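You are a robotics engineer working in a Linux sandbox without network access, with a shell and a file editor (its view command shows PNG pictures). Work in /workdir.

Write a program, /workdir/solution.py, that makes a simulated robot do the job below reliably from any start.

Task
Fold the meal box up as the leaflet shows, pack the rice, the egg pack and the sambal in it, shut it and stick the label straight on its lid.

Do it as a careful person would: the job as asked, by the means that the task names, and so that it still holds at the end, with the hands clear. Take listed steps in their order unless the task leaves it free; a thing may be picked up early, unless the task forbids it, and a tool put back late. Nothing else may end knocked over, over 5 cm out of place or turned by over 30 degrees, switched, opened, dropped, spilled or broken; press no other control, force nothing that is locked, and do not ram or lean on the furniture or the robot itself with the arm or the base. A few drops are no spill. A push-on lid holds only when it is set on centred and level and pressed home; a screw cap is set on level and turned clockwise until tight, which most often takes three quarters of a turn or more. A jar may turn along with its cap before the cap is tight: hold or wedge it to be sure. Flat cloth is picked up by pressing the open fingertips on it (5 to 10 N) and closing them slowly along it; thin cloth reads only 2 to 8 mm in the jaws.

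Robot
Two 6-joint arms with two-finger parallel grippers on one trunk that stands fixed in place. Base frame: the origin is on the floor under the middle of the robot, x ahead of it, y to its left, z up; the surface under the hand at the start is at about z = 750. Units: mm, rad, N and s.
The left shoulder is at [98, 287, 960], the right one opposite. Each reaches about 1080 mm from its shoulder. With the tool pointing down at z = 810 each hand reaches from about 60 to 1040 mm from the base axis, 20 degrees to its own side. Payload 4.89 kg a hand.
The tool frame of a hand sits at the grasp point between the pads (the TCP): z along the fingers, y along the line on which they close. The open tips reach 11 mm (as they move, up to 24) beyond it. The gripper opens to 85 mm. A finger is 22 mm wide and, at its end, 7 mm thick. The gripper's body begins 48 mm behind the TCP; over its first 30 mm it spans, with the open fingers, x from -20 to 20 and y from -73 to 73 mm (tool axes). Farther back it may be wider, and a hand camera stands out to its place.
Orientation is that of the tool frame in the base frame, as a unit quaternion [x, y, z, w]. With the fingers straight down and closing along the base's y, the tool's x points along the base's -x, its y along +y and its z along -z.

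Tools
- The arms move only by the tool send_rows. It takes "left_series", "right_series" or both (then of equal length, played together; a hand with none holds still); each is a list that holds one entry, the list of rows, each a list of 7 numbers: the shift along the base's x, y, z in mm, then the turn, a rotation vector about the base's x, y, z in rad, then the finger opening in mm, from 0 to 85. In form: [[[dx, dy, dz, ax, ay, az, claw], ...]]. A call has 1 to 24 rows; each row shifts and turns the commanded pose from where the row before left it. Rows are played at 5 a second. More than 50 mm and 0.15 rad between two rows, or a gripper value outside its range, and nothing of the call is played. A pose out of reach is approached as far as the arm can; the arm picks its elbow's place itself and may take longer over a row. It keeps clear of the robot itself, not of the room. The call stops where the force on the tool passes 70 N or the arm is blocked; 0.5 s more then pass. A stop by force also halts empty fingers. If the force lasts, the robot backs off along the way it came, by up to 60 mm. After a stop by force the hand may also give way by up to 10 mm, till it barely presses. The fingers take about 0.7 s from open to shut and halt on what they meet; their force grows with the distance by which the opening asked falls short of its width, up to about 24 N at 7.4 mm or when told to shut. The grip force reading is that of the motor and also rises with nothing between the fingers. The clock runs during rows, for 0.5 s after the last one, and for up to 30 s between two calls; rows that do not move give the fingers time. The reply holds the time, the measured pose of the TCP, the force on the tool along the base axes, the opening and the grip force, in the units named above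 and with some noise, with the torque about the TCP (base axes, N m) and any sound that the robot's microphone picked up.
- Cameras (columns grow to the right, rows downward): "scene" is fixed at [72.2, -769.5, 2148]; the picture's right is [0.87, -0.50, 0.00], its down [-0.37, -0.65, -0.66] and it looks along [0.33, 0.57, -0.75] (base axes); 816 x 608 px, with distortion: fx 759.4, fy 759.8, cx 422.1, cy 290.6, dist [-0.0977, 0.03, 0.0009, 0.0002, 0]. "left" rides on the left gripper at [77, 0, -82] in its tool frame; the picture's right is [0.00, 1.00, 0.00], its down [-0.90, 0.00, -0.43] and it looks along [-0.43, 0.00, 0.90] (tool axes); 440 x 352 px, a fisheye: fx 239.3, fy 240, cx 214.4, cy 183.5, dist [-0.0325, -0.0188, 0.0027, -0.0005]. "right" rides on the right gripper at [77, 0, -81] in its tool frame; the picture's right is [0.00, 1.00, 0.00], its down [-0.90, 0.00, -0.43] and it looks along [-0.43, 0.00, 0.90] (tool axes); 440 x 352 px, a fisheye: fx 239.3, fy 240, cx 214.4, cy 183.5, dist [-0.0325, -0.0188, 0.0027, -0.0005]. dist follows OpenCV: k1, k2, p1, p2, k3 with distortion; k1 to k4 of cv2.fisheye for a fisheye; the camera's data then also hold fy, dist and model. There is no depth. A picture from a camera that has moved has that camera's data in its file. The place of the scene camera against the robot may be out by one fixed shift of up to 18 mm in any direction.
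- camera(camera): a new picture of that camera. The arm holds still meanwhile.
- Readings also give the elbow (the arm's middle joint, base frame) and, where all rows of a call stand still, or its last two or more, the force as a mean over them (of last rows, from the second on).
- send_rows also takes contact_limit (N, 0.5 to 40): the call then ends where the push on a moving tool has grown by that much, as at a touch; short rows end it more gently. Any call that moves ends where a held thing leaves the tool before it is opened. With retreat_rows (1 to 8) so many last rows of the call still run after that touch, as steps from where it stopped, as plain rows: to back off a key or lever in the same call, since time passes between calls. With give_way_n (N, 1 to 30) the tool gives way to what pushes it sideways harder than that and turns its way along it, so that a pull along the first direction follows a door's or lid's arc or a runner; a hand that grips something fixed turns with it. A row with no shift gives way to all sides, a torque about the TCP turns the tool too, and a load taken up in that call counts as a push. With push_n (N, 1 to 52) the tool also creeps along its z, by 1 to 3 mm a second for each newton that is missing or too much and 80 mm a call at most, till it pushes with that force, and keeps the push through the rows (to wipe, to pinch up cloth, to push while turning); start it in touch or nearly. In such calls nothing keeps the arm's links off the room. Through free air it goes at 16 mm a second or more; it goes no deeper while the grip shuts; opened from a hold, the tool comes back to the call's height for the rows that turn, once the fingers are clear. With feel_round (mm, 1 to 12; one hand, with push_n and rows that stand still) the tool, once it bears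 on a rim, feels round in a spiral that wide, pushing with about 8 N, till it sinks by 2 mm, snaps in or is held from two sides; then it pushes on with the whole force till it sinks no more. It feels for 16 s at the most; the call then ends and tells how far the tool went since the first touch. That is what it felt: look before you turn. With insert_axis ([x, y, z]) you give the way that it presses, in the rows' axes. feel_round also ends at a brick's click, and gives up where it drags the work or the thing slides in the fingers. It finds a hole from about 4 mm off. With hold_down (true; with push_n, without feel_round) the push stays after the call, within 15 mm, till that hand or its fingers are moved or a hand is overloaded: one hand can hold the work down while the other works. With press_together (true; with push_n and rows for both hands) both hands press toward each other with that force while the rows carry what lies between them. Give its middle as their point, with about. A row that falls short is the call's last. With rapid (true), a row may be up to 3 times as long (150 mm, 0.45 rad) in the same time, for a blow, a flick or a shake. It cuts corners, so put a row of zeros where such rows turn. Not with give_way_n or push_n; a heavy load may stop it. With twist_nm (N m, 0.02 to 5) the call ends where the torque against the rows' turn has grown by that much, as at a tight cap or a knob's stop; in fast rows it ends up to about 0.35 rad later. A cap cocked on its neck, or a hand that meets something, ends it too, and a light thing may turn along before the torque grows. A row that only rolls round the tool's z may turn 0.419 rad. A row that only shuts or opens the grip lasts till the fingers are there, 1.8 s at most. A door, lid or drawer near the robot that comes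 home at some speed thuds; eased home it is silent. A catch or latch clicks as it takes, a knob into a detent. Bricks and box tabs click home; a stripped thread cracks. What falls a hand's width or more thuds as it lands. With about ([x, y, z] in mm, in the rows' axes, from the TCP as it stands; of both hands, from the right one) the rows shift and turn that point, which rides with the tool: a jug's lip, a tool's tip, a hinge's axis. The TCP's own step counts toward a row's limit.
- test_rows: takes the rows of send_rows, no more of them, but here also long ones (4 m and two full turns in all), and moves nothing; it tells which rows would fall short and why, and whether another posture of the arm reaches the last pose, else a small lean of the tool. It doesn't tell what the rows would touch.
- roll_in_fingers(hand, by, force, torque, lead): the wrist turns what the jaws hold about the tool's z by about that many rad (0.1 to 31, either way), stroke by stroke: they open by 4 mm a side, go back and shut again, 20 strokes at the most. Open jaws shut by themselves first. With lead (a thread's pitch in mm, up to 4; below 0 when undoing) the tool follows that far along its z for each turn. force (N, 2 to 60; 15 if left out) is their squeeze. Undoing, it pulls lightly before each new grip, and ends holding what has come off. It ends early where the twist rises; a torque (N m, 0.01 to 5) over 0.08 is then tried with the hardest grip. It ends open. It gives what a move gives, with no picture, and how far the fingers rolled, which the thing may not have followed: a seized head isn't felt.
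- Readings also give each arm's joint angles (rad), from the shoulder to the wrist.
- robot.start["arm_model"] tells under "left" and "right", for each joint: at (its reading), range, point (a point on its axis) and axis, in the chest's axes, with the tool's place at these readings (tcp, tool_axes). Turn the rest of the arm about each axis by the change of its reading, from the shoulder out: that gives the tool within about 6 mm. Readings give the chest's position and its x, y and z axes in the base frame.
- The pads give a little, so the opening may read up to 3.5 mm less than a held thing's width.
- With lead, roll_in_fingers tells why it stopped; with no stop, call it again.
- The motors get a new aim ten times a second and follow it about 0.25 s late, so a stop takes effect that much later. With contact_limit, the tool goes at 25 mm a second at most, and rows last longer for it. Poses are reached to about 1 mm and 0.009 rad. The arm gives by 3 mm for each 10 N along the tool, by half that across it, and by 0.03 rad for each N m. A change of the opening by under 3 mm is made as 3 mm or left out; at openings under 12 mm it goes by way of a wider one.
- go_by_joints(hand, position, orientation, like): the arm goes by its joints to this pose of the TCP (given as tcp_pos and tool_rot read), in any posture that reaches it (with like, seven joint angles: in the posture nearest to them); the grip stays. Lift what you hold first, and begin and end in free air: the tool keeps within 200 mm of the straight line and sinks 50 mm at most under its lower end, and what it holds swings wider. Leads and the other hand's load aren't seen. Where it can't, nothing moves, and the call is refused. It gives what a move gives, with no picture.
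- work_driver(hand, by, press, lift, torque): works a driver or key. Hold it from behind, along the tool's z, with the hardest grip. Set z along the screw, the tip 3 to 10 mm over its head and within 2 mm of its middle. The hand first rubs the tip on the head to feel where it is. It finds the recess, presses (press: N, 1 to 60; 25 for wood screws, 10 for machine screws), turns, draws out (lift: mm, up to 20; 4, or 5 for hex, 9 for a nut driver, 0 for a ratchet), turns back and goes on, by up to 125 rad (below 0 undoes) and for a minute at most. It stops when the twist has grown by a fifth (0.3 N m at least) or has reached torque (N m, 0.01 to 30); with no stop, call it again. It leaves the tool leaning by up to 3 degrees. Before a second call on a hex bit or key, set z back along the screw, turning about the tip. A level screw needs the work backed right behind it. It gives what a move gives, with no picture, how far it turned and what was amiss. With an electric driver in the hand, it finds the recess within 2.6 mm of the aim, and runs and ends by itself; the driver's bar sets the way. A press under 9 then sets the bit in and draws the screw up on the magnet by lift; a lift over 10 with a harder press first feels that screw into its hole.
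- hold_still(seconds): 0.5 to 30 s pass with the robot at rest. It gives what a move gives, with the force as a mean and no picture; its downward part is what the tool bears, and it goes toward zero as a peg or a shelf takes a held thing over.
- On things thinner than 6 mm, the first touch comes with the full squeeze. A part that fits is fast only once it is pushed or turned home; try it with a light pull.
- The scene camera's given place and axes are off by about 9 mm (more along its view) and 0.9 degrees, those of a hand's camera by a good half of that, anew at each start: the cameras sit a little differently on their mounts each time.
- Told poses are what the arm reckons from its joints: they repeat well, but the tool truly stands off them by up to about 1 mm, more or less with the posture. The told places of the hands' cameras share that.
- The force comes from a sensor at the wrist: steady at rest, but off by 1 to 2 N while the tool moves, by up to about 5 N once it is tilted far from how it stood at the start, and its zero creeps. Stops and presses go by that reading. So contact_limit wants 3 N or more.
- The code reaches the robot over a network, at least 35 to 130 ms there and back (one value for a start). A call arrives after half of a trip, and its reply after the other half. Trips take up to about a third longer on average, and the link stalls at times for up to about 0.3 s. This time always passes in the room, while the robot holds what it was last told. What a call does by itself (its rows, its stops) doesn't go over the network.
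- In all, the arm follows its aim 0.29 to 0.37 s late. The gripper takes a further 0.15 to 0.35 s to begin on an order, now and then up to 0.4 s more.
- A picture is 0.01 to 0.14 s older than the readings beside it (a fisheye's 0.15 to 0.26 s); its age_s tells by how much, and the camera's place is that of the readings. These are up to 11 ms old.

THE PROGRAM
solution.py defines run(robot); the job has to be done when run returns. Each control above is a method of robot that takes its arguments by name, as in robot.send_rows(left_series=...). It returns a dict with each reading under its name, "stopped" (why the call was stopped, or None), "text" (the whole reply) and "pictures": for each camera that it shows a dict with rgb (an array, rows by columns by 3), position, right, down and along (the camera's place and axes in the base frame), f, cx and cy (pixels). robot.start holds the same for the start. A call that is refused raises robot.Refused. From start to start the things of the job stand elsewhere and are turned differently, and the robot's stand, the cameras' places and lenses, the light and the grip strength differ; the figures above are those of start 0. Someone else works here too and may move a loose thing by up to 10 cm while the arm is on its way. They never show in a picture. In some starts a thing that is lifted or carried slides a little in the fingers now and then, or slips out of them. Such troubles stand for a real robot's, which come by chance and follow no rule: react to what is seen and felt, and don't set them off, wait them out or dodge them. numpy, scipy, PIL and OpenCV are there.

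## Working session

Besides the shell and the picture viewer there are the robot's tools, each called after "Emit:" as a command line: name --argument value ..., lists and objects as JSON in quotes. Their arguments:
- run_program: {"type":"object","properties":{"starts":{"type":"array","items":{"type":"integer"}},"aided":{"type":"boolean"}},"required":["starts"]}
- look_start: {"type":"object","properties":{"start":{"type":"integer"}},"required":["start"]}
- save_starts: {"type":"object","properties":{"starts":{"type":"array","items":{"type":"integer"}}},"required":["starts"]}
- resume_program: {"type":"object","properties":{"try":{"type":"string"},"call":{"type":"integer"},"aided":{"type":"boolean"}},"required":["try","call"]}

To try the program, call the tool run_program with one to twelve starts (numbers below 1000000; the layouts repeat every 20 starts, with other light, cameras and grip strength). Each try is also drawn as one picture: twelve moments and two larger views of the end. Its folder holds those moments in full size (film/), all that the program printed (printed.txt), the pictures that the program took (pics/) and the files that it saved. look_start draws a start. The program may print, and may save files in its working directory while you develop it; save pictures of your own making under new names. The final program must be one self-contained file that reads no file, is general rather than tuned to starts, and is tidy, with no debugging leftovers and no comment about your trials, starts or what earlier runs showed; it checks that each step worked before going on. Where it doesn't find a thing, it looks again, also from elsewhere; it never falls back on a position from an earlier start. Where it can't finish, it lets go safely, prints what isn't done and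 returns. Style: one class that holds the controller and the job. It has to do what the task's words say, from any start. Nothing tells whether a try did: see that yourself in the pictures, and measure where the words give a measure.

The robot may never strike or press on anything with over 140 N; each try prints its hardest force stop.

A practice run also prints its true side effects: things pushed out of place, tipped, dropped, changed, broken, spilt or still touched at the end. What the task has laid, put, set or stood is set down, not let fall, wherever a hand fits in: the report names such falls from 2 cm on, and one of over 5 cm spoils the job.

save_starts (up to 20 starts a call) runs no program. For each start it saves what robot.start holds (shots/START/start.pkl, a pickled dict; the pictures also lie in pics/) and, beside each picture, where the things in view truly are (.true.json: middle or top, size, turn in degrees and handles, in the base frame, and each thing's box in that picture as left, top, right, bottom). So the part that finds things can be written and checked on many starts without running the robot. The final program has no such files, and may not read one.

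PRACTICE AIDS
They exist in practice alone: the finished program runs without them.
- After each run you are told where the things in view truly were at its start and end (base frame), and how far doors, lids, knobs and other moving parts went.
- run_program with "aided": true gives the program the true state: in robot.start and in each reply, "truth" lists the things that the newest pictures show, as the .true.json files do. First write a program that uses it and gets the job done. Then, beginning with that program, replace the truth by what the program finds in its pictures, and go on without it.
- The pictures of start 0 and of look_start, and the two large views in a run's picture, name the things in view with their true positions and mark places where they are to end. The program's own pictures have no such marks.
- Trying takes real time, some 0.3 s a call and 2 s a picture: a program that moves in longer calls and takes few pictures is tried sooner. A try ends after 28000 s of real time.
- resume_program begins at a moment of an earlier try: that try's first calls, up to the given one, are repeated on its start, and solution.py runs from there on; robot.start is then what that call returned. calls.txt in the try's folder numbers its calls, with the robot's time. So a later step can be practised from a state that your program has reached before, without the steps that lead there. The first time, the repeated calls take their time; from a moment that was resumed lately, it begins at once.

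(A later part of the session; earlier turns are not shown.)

View /workdir/v/a.png

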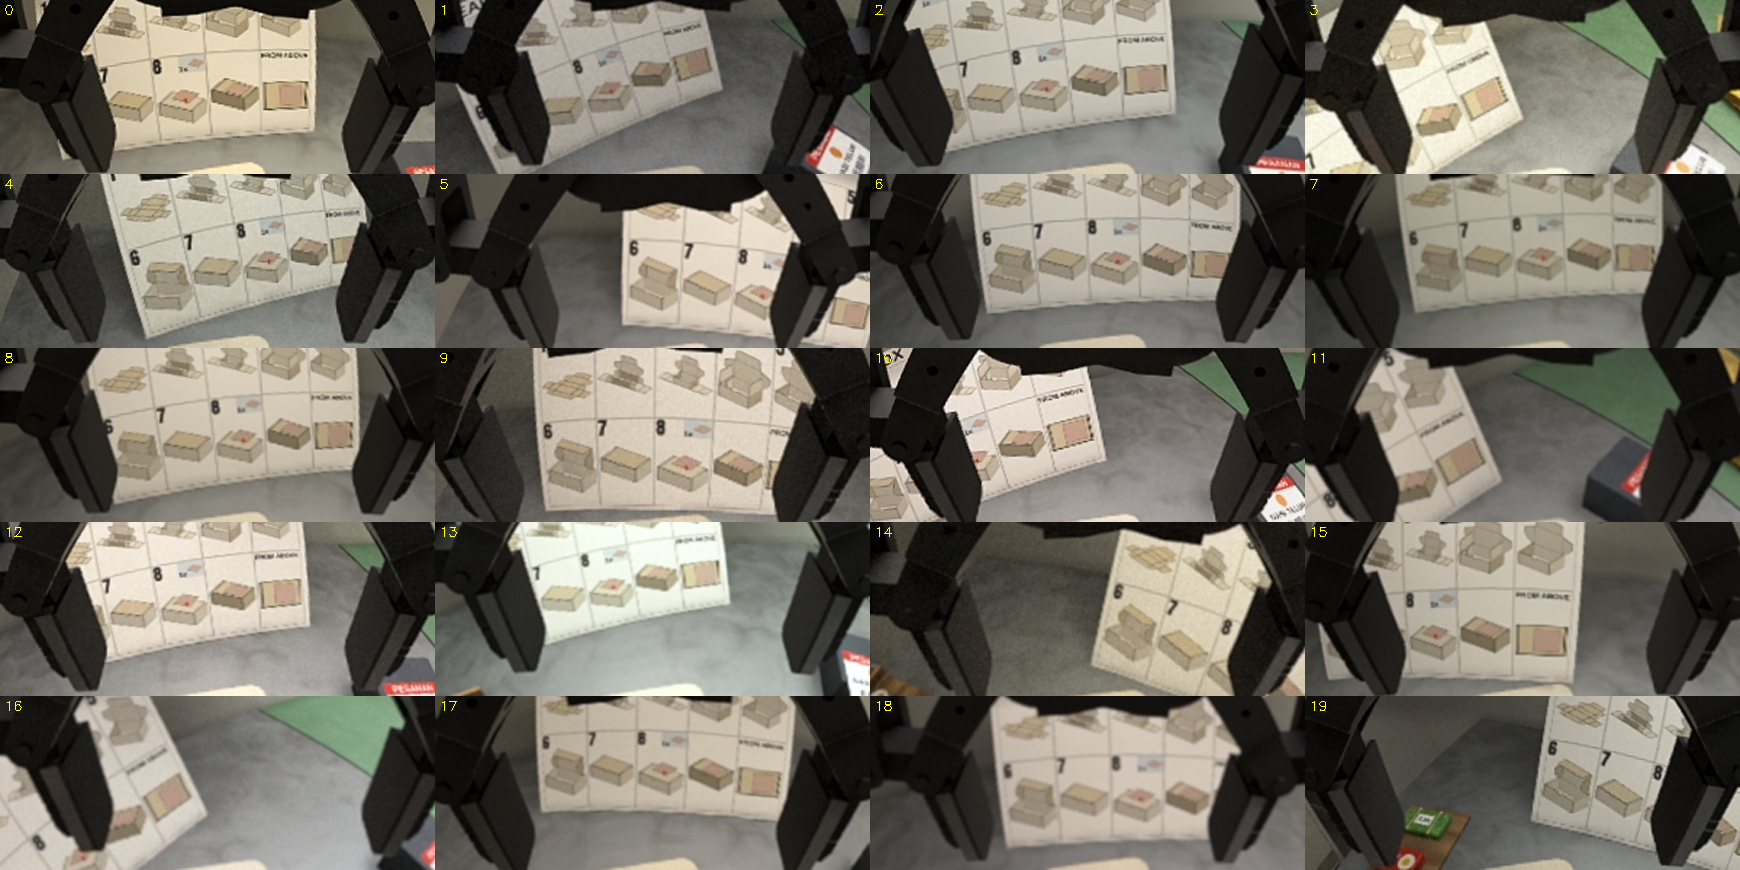

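```bash
cd /workdir; ls; cat build.py; cat mkrec.sh; diff job.py job_076.py && echo same
```

```text
__pycache__
build.py
c1.py
c2.py
c3.py
c4.py
c5.py
c6.py
c7.py
c8.py
c9.py
dev.py
dev_055.py
ds.py
fake.py
job.py
job_022.py
job_029.py
job_040.py
job_044.py
job_046.py
job_052.py
job_054.py
job_055.py
job_056.py
job_063.py
job_070.py
job_071.py
job_072.py
job_073.py
job_076.py
lab.py
lib.py
mkrec.sh
model.py
p1.py
p2.py
pics
plan.py
q1.py
q10.py
q2.py
q3.py
q4.py
q5.py
q6.py
q7.py
q8.py
q9.py
replay.py
runs
see.py
see_055.py
shots
sol_steps.py
solution.py
start0
steps.py
t1.py
t10.py
t2.py
t3.py
t4.py
t5.py
t6.py
t7.py
t8.py
t9.py
tools.py
tp.py
tq.py
v
wrap.py
import re,ast,sys
s=open('/workdir/job.py').read()
s=s.replace("    def note(self, text):\n        pass\n\n","")
s=re.sub(r"^ *self\.note\(.*\)\n","",s,flags=re.M)
ast.parse(s); assert 'note' not in s
open(sys.argv[1] if len(sys.argv)>1 else '/workdir/solution.py','w').write(s)
print(len(s.split('\n')),'lines; long:',[i+1 for i,l in enumerate(s.split('\n')) if len(l)>120])
python build.py /tmp/sol.py && python - <<'P'
s=open('/tmp/sol.py').read()
a=s.index("def run(robot):")
s=s[:a]+'''class Recorder:
    def __init__(self, robot):
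        self.robot, self.start, self.Refused = robot, robot.start, robot.Refused
        self.tape = [('start', {}, robot.start)]

    def __getattr__(self, name):
        def call(**options):
            try:
                reply = getattr(self.robot, name)(**options)
            except self.Refused as refusal:
                self.tape.append((name, options, dict(refused=str(refusal))))
                raise
            self.tape.append((name, options, reply))
            return reply
        return call


def run(robot):
    import pickle
    recorder = Recorder(robot)
    try:
        Job(recorder).work()
    finally:
        with open('tape.pkl', 'wb') as file:
            pickle.dump(recorder.tape, file)
'''
open('/workdir/solution.py','w').write(s)
P
same
```

```bash
cd /workdir; python build.py; sed -n 1,480p solution.py
```

```text
1415 lines; long: []
"""Folds a meal box from its flat blank, packs it, shuts it and sticks its label on.

Lengths are in mm and angles in degrees. The pose of a thing is x, y, z and its turn about the vertical.
The box's frame stands on the table under the middle of the base; its axes point ahead (to the lid), left and up.
A target for a hand is a position, an orientation and an opening.
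"""
import re
from functools import partial

import cv2
import numpy as np
from scipy.ndimage import binary_closing, binary_erosion, binary_fill_holes, map_coordinates
from scipy.spatial.transform import Rotation as Rot

LEFT, RIGHT = 1, -1
HAND = {LEFT: 'left', RIGHT: 'right'}
DOWN = np.diag([-1.0, 1.0, -1.0])
SHOULDER = (60, 420)
PADS = np.array([0, 30, 113])
PAD_LINES = [[(-10.8, 42.5, -12), (-10.8, 42.5, 5)], [(-6, 42.5, 11.4), (6, 42.5, 11.4)],
             [(9.5, 44, 10.1), (9.5, 48, 10.1)]]
LOOKOUTS = [(500, 310, 1080), (430, 190, 1100), (620, 430, 1050)]

TABLE, BOARD, FEEDER, CARD, FOOD_HEIGHT = 750.0, 8.0, 75.0, 2.6, 19.0
HALF_U, HALF_V, WALL, LID_TOP = 60.4, 98.4, 73.0, 76.0
LABEL_V, BAND = -20.8, 36.5
PINCH, LAY = 22.0, 36.0
# where the red band shows (ahead, left, turn) while the label hangs true over the lid
HANGING = (-9.0, 1.0, 3.0)
LOCKED = ('outer', 'top', 'inner', 'front ear', 'back ear')
# width in the jaws, lean of the hand toward the robot, place in the box (ahead, side)
FOOD = {'rice': (50, 18, 17.5, LEFT), 'egg pack': (48, 18, 22.5, RIGHT), 'sambal': (47, 0, -29, 0)}
# image in which the thing is dark, by how much at least, length and width, heights of its rims, their corner radius,
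# share of the rims that must show
LOOKS = {'rice': ('not green', 0.25, (79, 49), (6, 15), 10, 0.4),
         'egg pack': ('not red', 0.25, (70, 48), (1, 20), 3, 0.4),
         'sambal': ('dim', 0.25, (47, 47), (19, 19), 23.5, 0.68),
         'sambal upside down': ('not cream', 0.62, (44, 44), (0, 17), 22, 0.64),
         'label': ('not red', 0.25, (100, 17), (0, 0), 0.1, 0.45),
         'hanging label': ('not red', 0.25, (100, 13), (0, 0), 0.1, 0.2)}

# Plan views in the box's frame of what must stay clear of the board and the feeder.
BODY = [(-135, -150), (-135, 150), (95, 150), (95, -150)]
FLAT_SIDE = [(-62, 100), (-62, 251), (62, 251), (62, 100)]
EDGE_FINGER = [(-12, 250), (-12, 276), (12, 276), (12, 250)]
WING_FINGER = [(225, 105), (225, 135), (252, 141), (266, 118)]
WING_HAND = [(200, 90), (200, 135), (322, 165), (333, 135), (310, 90)]
EAR_HAND = [(118, 135), (150, 238), (116, 275), (60, 275), (-205, 208), (-130, 125)]
EAR_KNUCKLE = [(122, 135), (114, 258), (25, 256), (-118, 190), (-114, 135)]
SIDE_HAND = [(-24, 190), (-22, 338), (22, 338), (24, 190)]
HOLDER = [(-66, 205), (-66, 256), (66, 256), (66, 205)]
EAR_POSES = [((105, 139, 14), 47, 0), ((25, 133, 40), 52, 0), ((-112, 142, 90), 26, 16), ((-106, 140, 45), 28, 19)]
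# working hand, its outline, the other hand's outline, and the working hand's poses nearest to its shoulder
# (fingertip, lean sideways, lean toward the robot)
STAGES = {'right ears': (RIGHT, EAR_HAND, FLAT_SIDE, EAR_POSES), 'left ears': (LEFT, EAR_KNUCKLE, HOLDER, EAR_POSES),
          'left side': (LEFT, EDGE_FINGER, BODY, [((0, 255, 8), 22, 0)]),
          'right side': (RIGHT, SIDE_HAND, BODY, [((0, 255, 8), 22, 0)]),
          'packing': (RIGHT, EDGE_FINGER, BODY, [((-80, 56, 110), 0, 54)])}


# -------------------------------------------------------------------- geometry
def rot(axis, degrees):
    return Rot.from_euler(axis, degrees, degrees=True).as_matrix()


def sin(degrees):
    return np.sin(np.radians(degrees))


def cos(degrees):
    return np.cos(np.radians(degrees))


def placed(points, pose):
    """Points of a thing's frame in the base frame."""
    c, s = cos(pose[3]), sin(pose[3])
    return points @ np.array([[c, s, 0], [-s, c, 0], [0, 0, 1]]) + pose[:3]


def tool(turn=0.0, left=0.0, near=0.0):
    """Fingers down, turned about their own axis, the hand leaning to the left and toward the robot."""
    return rot('y', -near) @ rot('x', -left) @ rot('z', turn) @ DOWN


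def tip_length(opening):
    """How far the fingertips reach beyond the TCP."""
    return 24 - 57 * (cos(6) - np.sqrt(1 - (opening / 114 - sin(6)) ** 2))


def finger_reach(direction, orientation):
    """How far the shut fingers' end stands out from their tip in a direction."""
    x, y, z = direction @ orientation
    return max(7 * abs(x) + 7 * abs(y) - 4 * z + 4 * np.hypot(x, z), 11 * abs(x) + 13 * abs(y) - 7 * z)


def chain(lengths, bends):
    """Reach and height of the lower free edge of a row of hinged panels."""
    a = np.cumsum(bends)
    return np.dot(lengths, cos(a)) + CARD / 2 * sin(a[-1]), np.dot(lengths, sin(a)) + CARD / 2 * (1 - cos(a[-1]))


def beside(angle, length, height, lean):
    """Where the shut fingers' tip stands, out from a flap's hinge, when they touch its outside."""
    up = np.arange(0.0, 42)
    half = np.where(up < 7, 3.7 + np.sqrt(3.3 ** 2 - np.maximum(3.3 - up, 0) ** 2), 13)
    x = up * sin(lean) - half * cos(lean)
    z = height + up * cos(lean) + half * sin(lean)
    along = (z - CARD / 2 + CARD / 2 * cos(angle)) / sin(angle)
    face = along * cos(angle) + CARD / 2 * sin(angle)
    return np.max((face - x)[along <= length]), height


def outline(corners, spacing=15.0, side=LEFT):
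    """Points along a closed polygon, mirrored for the right side."""
    corners = np.array(corners, float) * [1, side]
    return np.vstack([np.linspace(a, b, int(np.linalg.norm(b - a) / spacing) + 1, endpoint=False)
                      for a, b in zip(corners, np.roll(corners, -1, 0))])


def beyond(places, pose, half):
    """How far places (x + iy) lie outside a rectangle with this pose and these half sizes."""
    z = (places - pose[..., :2] @ [1, 1j]) * np.exp(-1j * np.radians(pose[..., 3]))
    x, y = np.abs(z.real) - half[0], np.abs(z.imag) - half[1]
    return np.hypot(np.maximum(x, 0), np.maximum(y, 0)) + np.minimum(np.maximum(x, y), 0)


def gap(points, poses, block):
    """Least distance from points of the box's plan to a rectangle (pose, half sizes), for each pose of the box."""
    places = np.exp(1j * np.radians(poses[:, 3:])) * (points @ [1, 1j]) + poses[:, :2] @ [[1], [1j]]
    return beyond(places, *block).min(1)


def arm_span(side, tip, left, near, poses):
    """Distance from the shoulder to the wrist, with the fingertip at a point of the box, for each pose of the box."""
    fingers, turn = tool(0, left, near)[:, 2], np.exp(1j * np.radians(poses[:, 3] * side))
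    wrist = np.array(tip) - 266 * fingers
    flat = poses[:, 0] + 1j * side * poses[:, 1] + turn * complex(*wrist[:2]) - complex(*SHOULDER)
    ahead = np.sqrt(np.maximum(abs(flat) ** 2 - 134 ** 2, 1))
    lean = (turn * complex(*fingers[:2]) * (ahead - 134j) / flat).real
    return abs(ahead + 1j * (wrist[2] - 210) + 100 * (fingers[2] - 1j * lean) / np.hypot(lean, fingers[2]))


# -------------------------------------------------------------------- the blank
def blank():
    """The blank's panels as they lie flat: parent, foot of the crease, outline."""
    def both_sides(corners):
        return corners + [(u, -v) for u, v in corners[::-1]]

    def both_ends(corners):
        return corners + [(-u, v) for u, v in corners[::-1]]

    panels = {'base': (None, None, both_sides([(-HALF_U, HALF_V), (HALF_U, HALF_V)])),
              'front': ('base', (-HALF_U, 0),
                        both_sides([(-122, 4), (-126, 10), (-133.2, 13), (-133.2, 95), (-HALF_U, 95)])),
              'back': ('base', (HALF_U, 0), both_sides([(HALF_U, 95), (133.5, 95)])),
              'lid': ('back', (133.5, 0), both_sides([(133.5, 87), (251, 87)])),
              'tuck': ('lid', (251, 0), both_sides([(251, 82), (299, 82), (311, 76.5), (317, 62)]))}
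    ear = [(63, 95), (130.8, 95), (128.7, 127), (115.7, 150.4), (63, 150.4)]
    for side, hand in HAND.items():
        for name, parent, crease, corners in (
                ('front ear', 'front', 95, [(-u, v) for u, v in ear]), ('back ear', 'back', 95, ear),
                ('wing', 'lid', 86.9,
                 [(134.4, 87), (142.4, 110), (157.8, 129.4), (184, 148.6), (198, 150.4), (220, 150.4), (243.7, 87)]),
                ('outer', 'base', HALF_V, both_ends([(61.6, HALF_V), (61.6, 171.3)])),
                ('top', hand + ' outer', 171.3, both_ends([(57.7, 171.3), (57.7, 178.2)])),
                ('inner', hand + ' top', 178.2,
                 both_ends([(57.4, 178.2), (54.4, 248.2), (45, 248.2), (42.5, 251), (20, 251), (17.5, 248.2)]))):
            panels[f'{hand} {name}'] = parent, (0, side * crease), [(u, side * v) for u, v in corners]
    return panels


PANELS = blank()


def fold(shape, spacing):
    """Points along the rim of each panel, on both faces, in the box's frame; shape holds the creases' angles."""
    frames, rims = {}, {}
    for name, (parent, crease, corners) in PANELS.items():
        r, t = frames.get(parent, (np.eye(3), np.array([0, 0, CARD / 2])))
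        if parent:
            foot = np.array([*crease, 0.0])
            turn = Rot.from_rotvec(np.cross(np.sign(foot), [0, 0, shape.get(name, 0)]), degrees=True).as_matrix()
            r, t = r @ turn, t + r @ (foot - turn @ foot)
        frames[name] = r, t
        rim = outline(corners, spacing) @ r[:, :2].T + t
        rims[name] = np.array([rim - CARD / 2 * r[:, 2], rim + CARD / 2 * r[:, 2]])
    return rims


def firm(shape):
    """The panels whose place is sure, as they lie flat or are locked."""
    def flat(name):
        return name is None or (not shape.get(name) and flat(PANELS[name][0]))

    locked = [hand for hand in HAND.values() if shape.get(hand + ' outer', 0) > 80]
    return ([name for name in PANELS if flat(name)]
            + [f'{hand} {part}' for hand in locked for part in LOCKED]
            + ['front', 'back'] * (len(locked) == 2)
            + ['lid', 'tuck', 'left wing', 'right wing'] * (shape.get('lid', 0) > 85))


def prism(length, width, low, high, corner):
    """Rims of a block with rounded corners."""
    angles = np.add.outer([0, 90, 180, 270], np.linspace(5, 85, 5)).ravel()
    ring = np.stack([cos(angles), sin(angles)], 1)
    rim = outline(corner * ring + np.sign(ring) * [length / 2 - corner, width / 2 - corner], 5)
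    return {'block': np.array([np.insert(rim, 2, z, axis=1) for z in (low, high)])}


# -------------------------------------------------------------------- pictures
def project(view, points, mount=None):
    """Pixels of points; mount is the camera's shift, and its turn about the pads, from its told place."""
    mount = view['mount'] if mount is None else mount
    turn = Rot.from_rotvec(mount[3:], degrees=True).as_matrix()
    p = ((points - view['position']) @ view['axes'] - PADS - mount[:3]) @ turn + PADS
    radius = np.hypot(p[..., :1], p[..., 1:2]) + 1e-9
    angle = np.arctan2(radius, p[..., 2:])
    bent = angle * (1 + np.polyval([*view['dist'][::-1], 0], np.minimum(angle, 1.2) ** 2))
    return p[..., :2] / radius * bent * [view['f'], view['fy']] + [view['cx'], view['cy']]


def sample(image, pixels):
    return map_coordinates(image, [pixels[..., 1], pixels[..., 0]], order=1, output=float)


def paint(view, polygons, scale=1):
    mask = np.zeros(np.array(view['free'].shape) // scale, np.uint8)
    for pixels in polygons:
        cv2.fillPoly(mask, [np.int32(((pixels + 0.5) / scale - 0.5) * 16)], 1, shift=4)
    return mask


def hand_balls(opening):
    """Balls (x, y, z, radius) in the tool frame that cover a hand's fingers, and its body."""
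    half = opening / 2
    knots = np.array([(half + 5, 8, 13), (half + 7, 40, 15), (half + 17, 55, 20),
                      (np.interp(opening, [0, 85], [38, 52]), 88, 27)])
    finger = np.vstack([np.linspace(a, b, 6) for a, b in zip(knots, knots[1:])])
    fingers = [(0, side * y, tip_length(opening) - up, radius) for side in HAND for y, up, radius in finger]
    body = [(0, 0, -z, 48) for z in range(95, 300, 30)] + [(80, 0, -100, 34)]
    return np.array(fingers + [(0, y, -72, 24) for y in (-20, 0, 20)]), np.array(body)


def table_tint(rgb):
    """The picture's colour of the grey table, which is the least yellow of its large areas."""
    pixels = cv2.blur(rgb.astype(np.float32), (5, 5)).reshape(-1, 3)
    pixels = pixels[(pixels.min(1) > 70) & (pixels.max(1) < 230)]
    warmth = np.log(pixels[:, 0] / pixels[:, 2])
    counts, bins = np.histogram(warmth, np.arange(-0.4, 0.6, 0.02))
    first = np.argmax(counts > 0.25 * counts.max())
    grey = pixels[abs(warmth - bins[first + np.argmax(counts[first:first + 3])] - 0.01) < 0.03].mean(0)
    return grey / grey.mean()


def make_view(picture, side, hands, tint, mount):
    """A picture with the images that tell the things apart, and the mask of what the hands leave free."""
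    view = dict(picture, side=side, hand=hands[side][:2], mount=mount,
                axes=np.array([picture[k] for k in ('right', 'down', 'along')]).T)
    raw = cv2.GaussianBlur(picture['rgb'].astype(np.float32), (0, 0), 0.7)
    view['colour'] = colour = (raw / tint + 3).astype(np.float32)
    red, green, blue = np.log(colour).transpose(2, 0, 1)
    limit = np.interp(raw[..., :2].mean(2), [40, 140, 210, 235, 255], [0.15, 0.09, 0.075, 0.045, -0.04])
    view['table'] = np.clip(0.5 + (limit - red + blue) / 0.09, 0, 1)
    for key, excess in (('not green', (green - red - 0.15) / 0.24), ('not red', (red - 2 * green + blue - 0.25) / 0.4)):
        patches = binary_fill_holes(binary_closing(excess > 0, iterations=2))
        view[key] = np.clip(0.5 - excess, 0, 1) * ~binary_erosion(patches)
    view['dim'] = -2 * blue
    warmth = cv2.blur(red - blue, (3, 3))
    warmth -= cv2.medianBlur(np.uint8(np.clip(warmth, -0.05, 0.05) * 1000 + 50), 121) / 1000 - 0.05
    not_cream = np.clip(abs(warmth - 0.11) / 0.04 - 1.6, 0, 1)
    view['not cream'] = cv2.morphologyEx(not_cream, cv2.MORPH_OPEN, np.ones((7, 7)))
    view['free'] = free = np.zeros(red.shape, np.uint8)
    cv2.circle(free, (int(view['cx']), int(view['cy'])), int(0.95 * view['f']), 1, -1)
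    for hand, (position, axes, opening) in hands.items():
        fingers, body = hand_balls(opening)
        balls = fingers if hand == side else np.vstack([fingers, body])
        middles = position + balls[:, :3] @ axes.T
        radii = view['f'] * np.arcsin(np.minimum(balls[:, 3] / np.linalg.norm(middles - view['position'], axis=1), 1))
        for pixel, radius in zip(project(view, middles), radii):
            cv2.circle(free, tuple(map(int, pixel)), int(radius), 0, -1)
    view['coarse'] = {k: cv2.resize(view['table'] * free, None, fx=1 / k, fy=1 / k, interpolation=cv2.INTER_AREA)
                      for k in (2, 4)}
    return view


def pad_edges(view, pose):
    """Points on the outline of the open pads in their own camera, and the outward steps there."""
    lines = np.array([np.linspace(a, b, 10) * [1, side, 1] for side in HAND for a, b in PAD_LINES])
    along = np.gradient(project(view, placed(lines, pose)), axis=1)
    steps = along[..., ::-1] * [1, -1] / np.linalg.norm(along, axis=2, keepdims=True) * np.sign(lines[..., 1:2])
    return lines.reshape(-1, 3), steps.reshape(-1, 2)


def fit_pads(views):
    """Shifts a camera's mount so that the open pads lie where its pictures show them."""
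    position, axes = views[0]['hand']
    views = [dict(view, position=(views[0]['position'] - position) @ axes, axes=axes.T @ views[0]['axes'],
                  free=np.ones_like(view['free']), light=np.log(view['colour'].sum(2)) / 0.8) for view in views]
    view, brightest = views[0], np.minimum(np.max([view['colour'].mean(2) for view in views], 0), 110)
    points, steps = pad_edges(view, np.zeros(4))
    shifts = np.mgrid[-18:19, -18:19, -24:25:2].reshape(3, -1).T
    pixels = project(view, points - (shifts @ view['axes'].T)[:, None], np.zeros(6))
    rise = sum(np.sign(k) * sample(brightest, pixels + k * steps) for k in (-4, -1.5, 1.5, 4))
    view['mount'][:] = np.pad(shifts[np.argmax(rise.sum(1))], (0, 3))
    track(views, 'light', pad_edges, np.zeros(4), [0] * 4 + [5, 5, 8, 0, 0, 0] * 2, (6, 3, 3))


def silhouette(rims, sure, view, pose):
    """Points of the sure parts on a thing's outline in a picture, and the outward steps there (a pixel or 1 mm)."""
    pixels = {name: project(view, placed(rim, pose)) for name, rim in rims.items()}
    cover = paint(view, [face for name in sure for face in pixels[name]])
    unsure = paint(view, [face for name in rims if name not in sure for face in pixels[name]])
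    cover |= cv2.dilate(unsure, np.ones((9, 9)))
    clear = view['free'] * (1 - cover)
    found = []
    for name in sure:
        points, ahead = (rims[name] + np.roll(rims[name], -1, 1)) / 2, np.roll(pixels[name], -1, 1)
        along, faces = (ahead - pixels[name]).mean(0), (ahead + pixels[name]) / 2
        length = np.linalg.norm(along, axis=1, keepdims=True) + 1e-9
        distance = np.linalg.norm(placed(points[0], pose) - view['position'], axis=1, keepdims=True)
        stretch = np.maximum(view['f'] / distance, 1)
        for way in (1, -1):
            step = way * along[:, ::-1] * [1, -1] / length * stretch
            outer = np.argmax((faces * step).sum(2), 0), np.arange(len(step))
            keep = np.min([sample(image, faces[outer] + k * step)
                           for image, k in ((clear, 2.5), (clear, 5), (view['free'], -4))], 0) > 0.7
            found.append(np.hstack([points[outer], step])[keep & (length[:, 0] > 1.5)])
    found = np.vstack(found)
    return found[:, :3], found[:, 3:]


def find_edges(view, outside, pixels, steps, reach):
    """Where the image named outside rises along each outward step, and whether it does."""
    offsets = np.arange(-reach - 4, reach + 4.1, 0.5)
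    line = pixels[:, None] + offsets[:, None] * steps[:, None]
    kernel = np.array([[-1] * 6 + [-0.6, -0.3, 0, 0.3, 0.6] + [1] * 6]) / 6.9
    rise = cv2.filter2D(sample(view[outside], line), -1, kernel)[:, 8:-8]
    best = np.arange(len(pixels)), np.argmax(rise * (1 - 0.3 * (offsets[8:-8] / reach) ** 2), 1)
    edges = line[:, 8:-8][best]
    free = sample(view['free'], edges + 3 * steps) * sample(view['free'], edges - 3 * steps)
    seen = (rise[best] > 0.45) & (free > 0.9)
    offsets = np.arange(-2.5, 2.6, 0.25)
    line = edges[:, None] + offsets[:, None] * steps[:, None]
    slope = sum(np.gradient(sample(view['colour'][..., k], line), axis=1) ** 2 for k in range(3))
    slope = slope * np.hanning(len(offsets)) + 1e-12
    return edges + steps * (slope @ offsets / slope.sum(1))[:, None], seen


def track(views, outside, edge_points, pose, spread, reaches):
    """Fits a pose to the edges in the pictures and, if spread has twelve more entries, also the cameras' mounts.

    Returns the pose, the share of the outline that was found, and how far the pose may be off.
    """
    mounts = {view['side']: view['mount'] for view in views}
    x = np.concatenate([pose] + [mounts.get(side, np.zeros(6)) for side in HAND])
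    basis = np.eye(16)[np.flatnonzero(spread)] * np.pad(spread, (0, 16 - len(spread)))
    change = np.zeros(len(basis))
    for reach in reaches:
        slopes, misses, seen = [], [], []
        for view in views:
            points, steps = edge_points(view, x[:4])
            if len(points) == 0:
                continue
            mount = slice(4, 10) if view['side'] == LEFT else slice(10, 16)
            pixels = [project(view, placed(points, y[:4]), y[mount]) for y in (x, *(x + basis / 100))]
            edges, found = find_edges(view, outside, pixels[0], steps, reach)
            across = steps / (steps ** 2).sum(1, keepdims=True)
            slopes.append(100 * ((pixels[1:] - pixels[0]) * across).sum(2).T)
            misses.append(((edges - pixels[0]) * across).sum(1))
            seen.append(found)
        if not seen:
            return pose, 0.0, np.inf
        slopes, misses, seen = np.vstack(slopes), np.concatenate(misses), np.concatenate(seen)
        step = np.zeros(len(basis))
        for width in (reach, reach / 2, reach / 3, reach / 4, reach / 4):
            weights = seen / (1 + ((misses - slopes @ step) / width) ** 2) ** 2 / 4
            step = np.linalg.solve(slopes.T * weights @ slopes + np.eye(len(basis)),
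                                   slopes.T * weights @ misses - change)
        change, x = change + step, x + step @ basis
        for side, mount in mounts.items():
            mount[:] = x[4:10] if side == LEFT else x[10:]
    fits = seen & (abs(misses - slopes @ step) < 1.6)
    found, whole = (slopes.T * k @ slopes / 4 + np.eye(len(basis)) for k in (fits, 1))
    doubt = np.sqrt(np.diag(basis.T @ np.linalg.inv(found) @ basis))
    return x[:4], np.linalg.eigvals(np.linalg.solve(whole, found)).real.min(), np.max(doubt[:4] * [1, 1, 0, 2])


def contrast(views, rims, pose, scale):
    """How much table shows just outside the box's outline, less what shows inside it."""
    points = placed(np.vstack([rim.mean(0) for rim in rims.values()]), pose)
    ends = np.cumsum([rim.shape[1] for rim in rims.values()])
    total = 0.0
    for view in views:
        mask = paint(view, np.split(project(view, points), ends[:-1]), scale)
        total += (view['coarse'][scale] * (cv2.dilate(mask, np.ones((5, 5))) - 2.0 * mask)).sum()
    return total


def search(views, rims, pose, reach):
    """The likeliest poses of the box within reach of a pose."""
    def best(middle, ranges, steps, count):
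        grid = np.meshgrid(*(np.arange(-(r // s), r // s + 1) * s for r, s in zip(ranges, steps)))
        poses = middle + np.insert(np.stack(grid, -1).reshape(-1, 3), 2, 0, axis=1)
        return poses[np.argsort([-contrast(views, rims, p, 4) for p in poses])[:count]]

    coarse = np.array([24.0, 24.0, 9.0])
    found = best(pose, (reach, reach, 45), coarse, 5)
    for k in (2, 3, 5):
        found = [best(p, coarse / k, coarse / k, 1)[0] for p in found]
    return sorted(found, key=lambda p: -contrast(views, rims, p, 4))


def from_above(view, image, middle, reach, spacing):
    """A grid of points on a level plane, which of them show, and the values of an image there."""
    steps = np.arange(-reach, reach, spacing)
    grid = middle + np.stack(np.meshgrid(steps, steps, 0), -1)[:, :, 0]
    pixels = project(view, grid)
    seen = np.float32(sample(view['free'], pixels) > 0.5)
    return grid, seen, seen * np.float32(sample(view[image], pixels))


def red_words(view, middle, reach):
    """Places of the red patches on a level plane that have the size of the word on the sambal's lid."""
    grid, seen, value = from_above(view, 'not red', middle, reach, 1.0)
    red = cv2.morphologyEx(np.uint8(seen - value > 0.25), cv2.MORPH_CLOSE, np.ones((5, 5)))
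    for patch in cv2.findContours(red, cv2.RETR_EXTERNAL, cv2.CHAIN_APPROX_SIMPLE)[0]:
        place, size, _ = cv2.minAreaRect(patch)
        if 24 < max(size) < 46 and 7 < min(size) < 18:
            yield grid[0, 0] + [*place, 0]


def spots(view, outside, darker, middle, reach, size, turns):
    """Poses of the likeliest dark patches of this length and width on a level plane."""
    grid, seen, value = from_above(view, outside, middle, reach, 3.0)
    span = 3 * np.arange(-(size[0] // 5) - 5, size[0] // 5 + 6)
    scores = []
    for turn in turns:
        z = (span + 1j * span[:, None]) * np.exp(-1j * np.radians(turn))
        if size[0] > size[1]:
            out = np.maximum(abs(z.real) - size[0] / 2, abs(z.imag) - size[1] / 2)
        else:
            out = abs(z) - size[0] / 2
        means = []
        for area in (out < -1, (out > 2) & (out < 14)):
            total, share = (cv2.filter2D(image, -1, np.float32(area / area.sum()), borderType=cv2.BORDER_CONSTANT)
                            for image in (value, seen))
            means.append(np.where(share > 0.6, total / np.maximum(share, 0.6), np.nan))
        scores.append(np.nan_to_num(means[1] - means[0]))
    best = np.max(scores, 0)
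    peaks = np.argwhere((best > darker) & (best == cv2.dilate(best, np.ones((15, 15)))))
    peaks = sorted(map(tuple, peaks), key=lambda k: -best[k])
    return [np.array([*grid[k], turns[np.argmax([score[k] for score in scores])]]) for k in peaks[:6]]


def recognise(views, name, middle, reach, turns=range(0, 180, 6), allowed=lambda pose: True):
    """The pose of a food, or of the label's red band, level with middle and within reach of it; None if unseen."""
    for outside, darker, size, heights, corner, least in (look for key, look in LOOKS.items() if key.startswith(name)):
        edge_points, oblong = partial(silhouette, prism(*size, *heights, corner), ['block']), size[0] > size[1]
        level = middle + [0, 0, np.mean(heights)]
        for pose in spots(views[0], outside, darker, level, reach, size, turns if oblong else [0]):
            pose[2] = middle[2]
            pose, support, doubt = track(views, outside, edge_points, pose, [10, 10, 0, 8 * oblong], (8, 4, 3))
            if support > least and doubt < 7 and allowed(pose):
                return pose
    words = red_words(views[0], middle + [0, 0, FOOD_HEIGHT], reach) if name == 'sambal' else []
    return next(filter(allowed, (np.array([x, y, middle[2], 0]) for x, y, _ in words)), None)


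class Job:
    """The controller and the job. A step that goes wrong raises RuntimeError and is done again."""

    def __init__(self, robot):
        self.robot, self.state = robot, robot.start
        self.troubles = (RuntimeError, robot.Refused)
        self.aim = {s: self.pose(s) for s in HAND}
        self.grip = {s: self.opening(s) for s in HAND}
        self.mounts = {s: np.zeros(6) for s in HAND}
        self.tints = {s: [] for s in HAND}
        self.views, self.shape, self.packed, self.taken, self.laid, self.clicks = [], {}, {}, set(), set(), 0
        self.box = np.array([520.0, 20.0, TABLE, 0.0])
```

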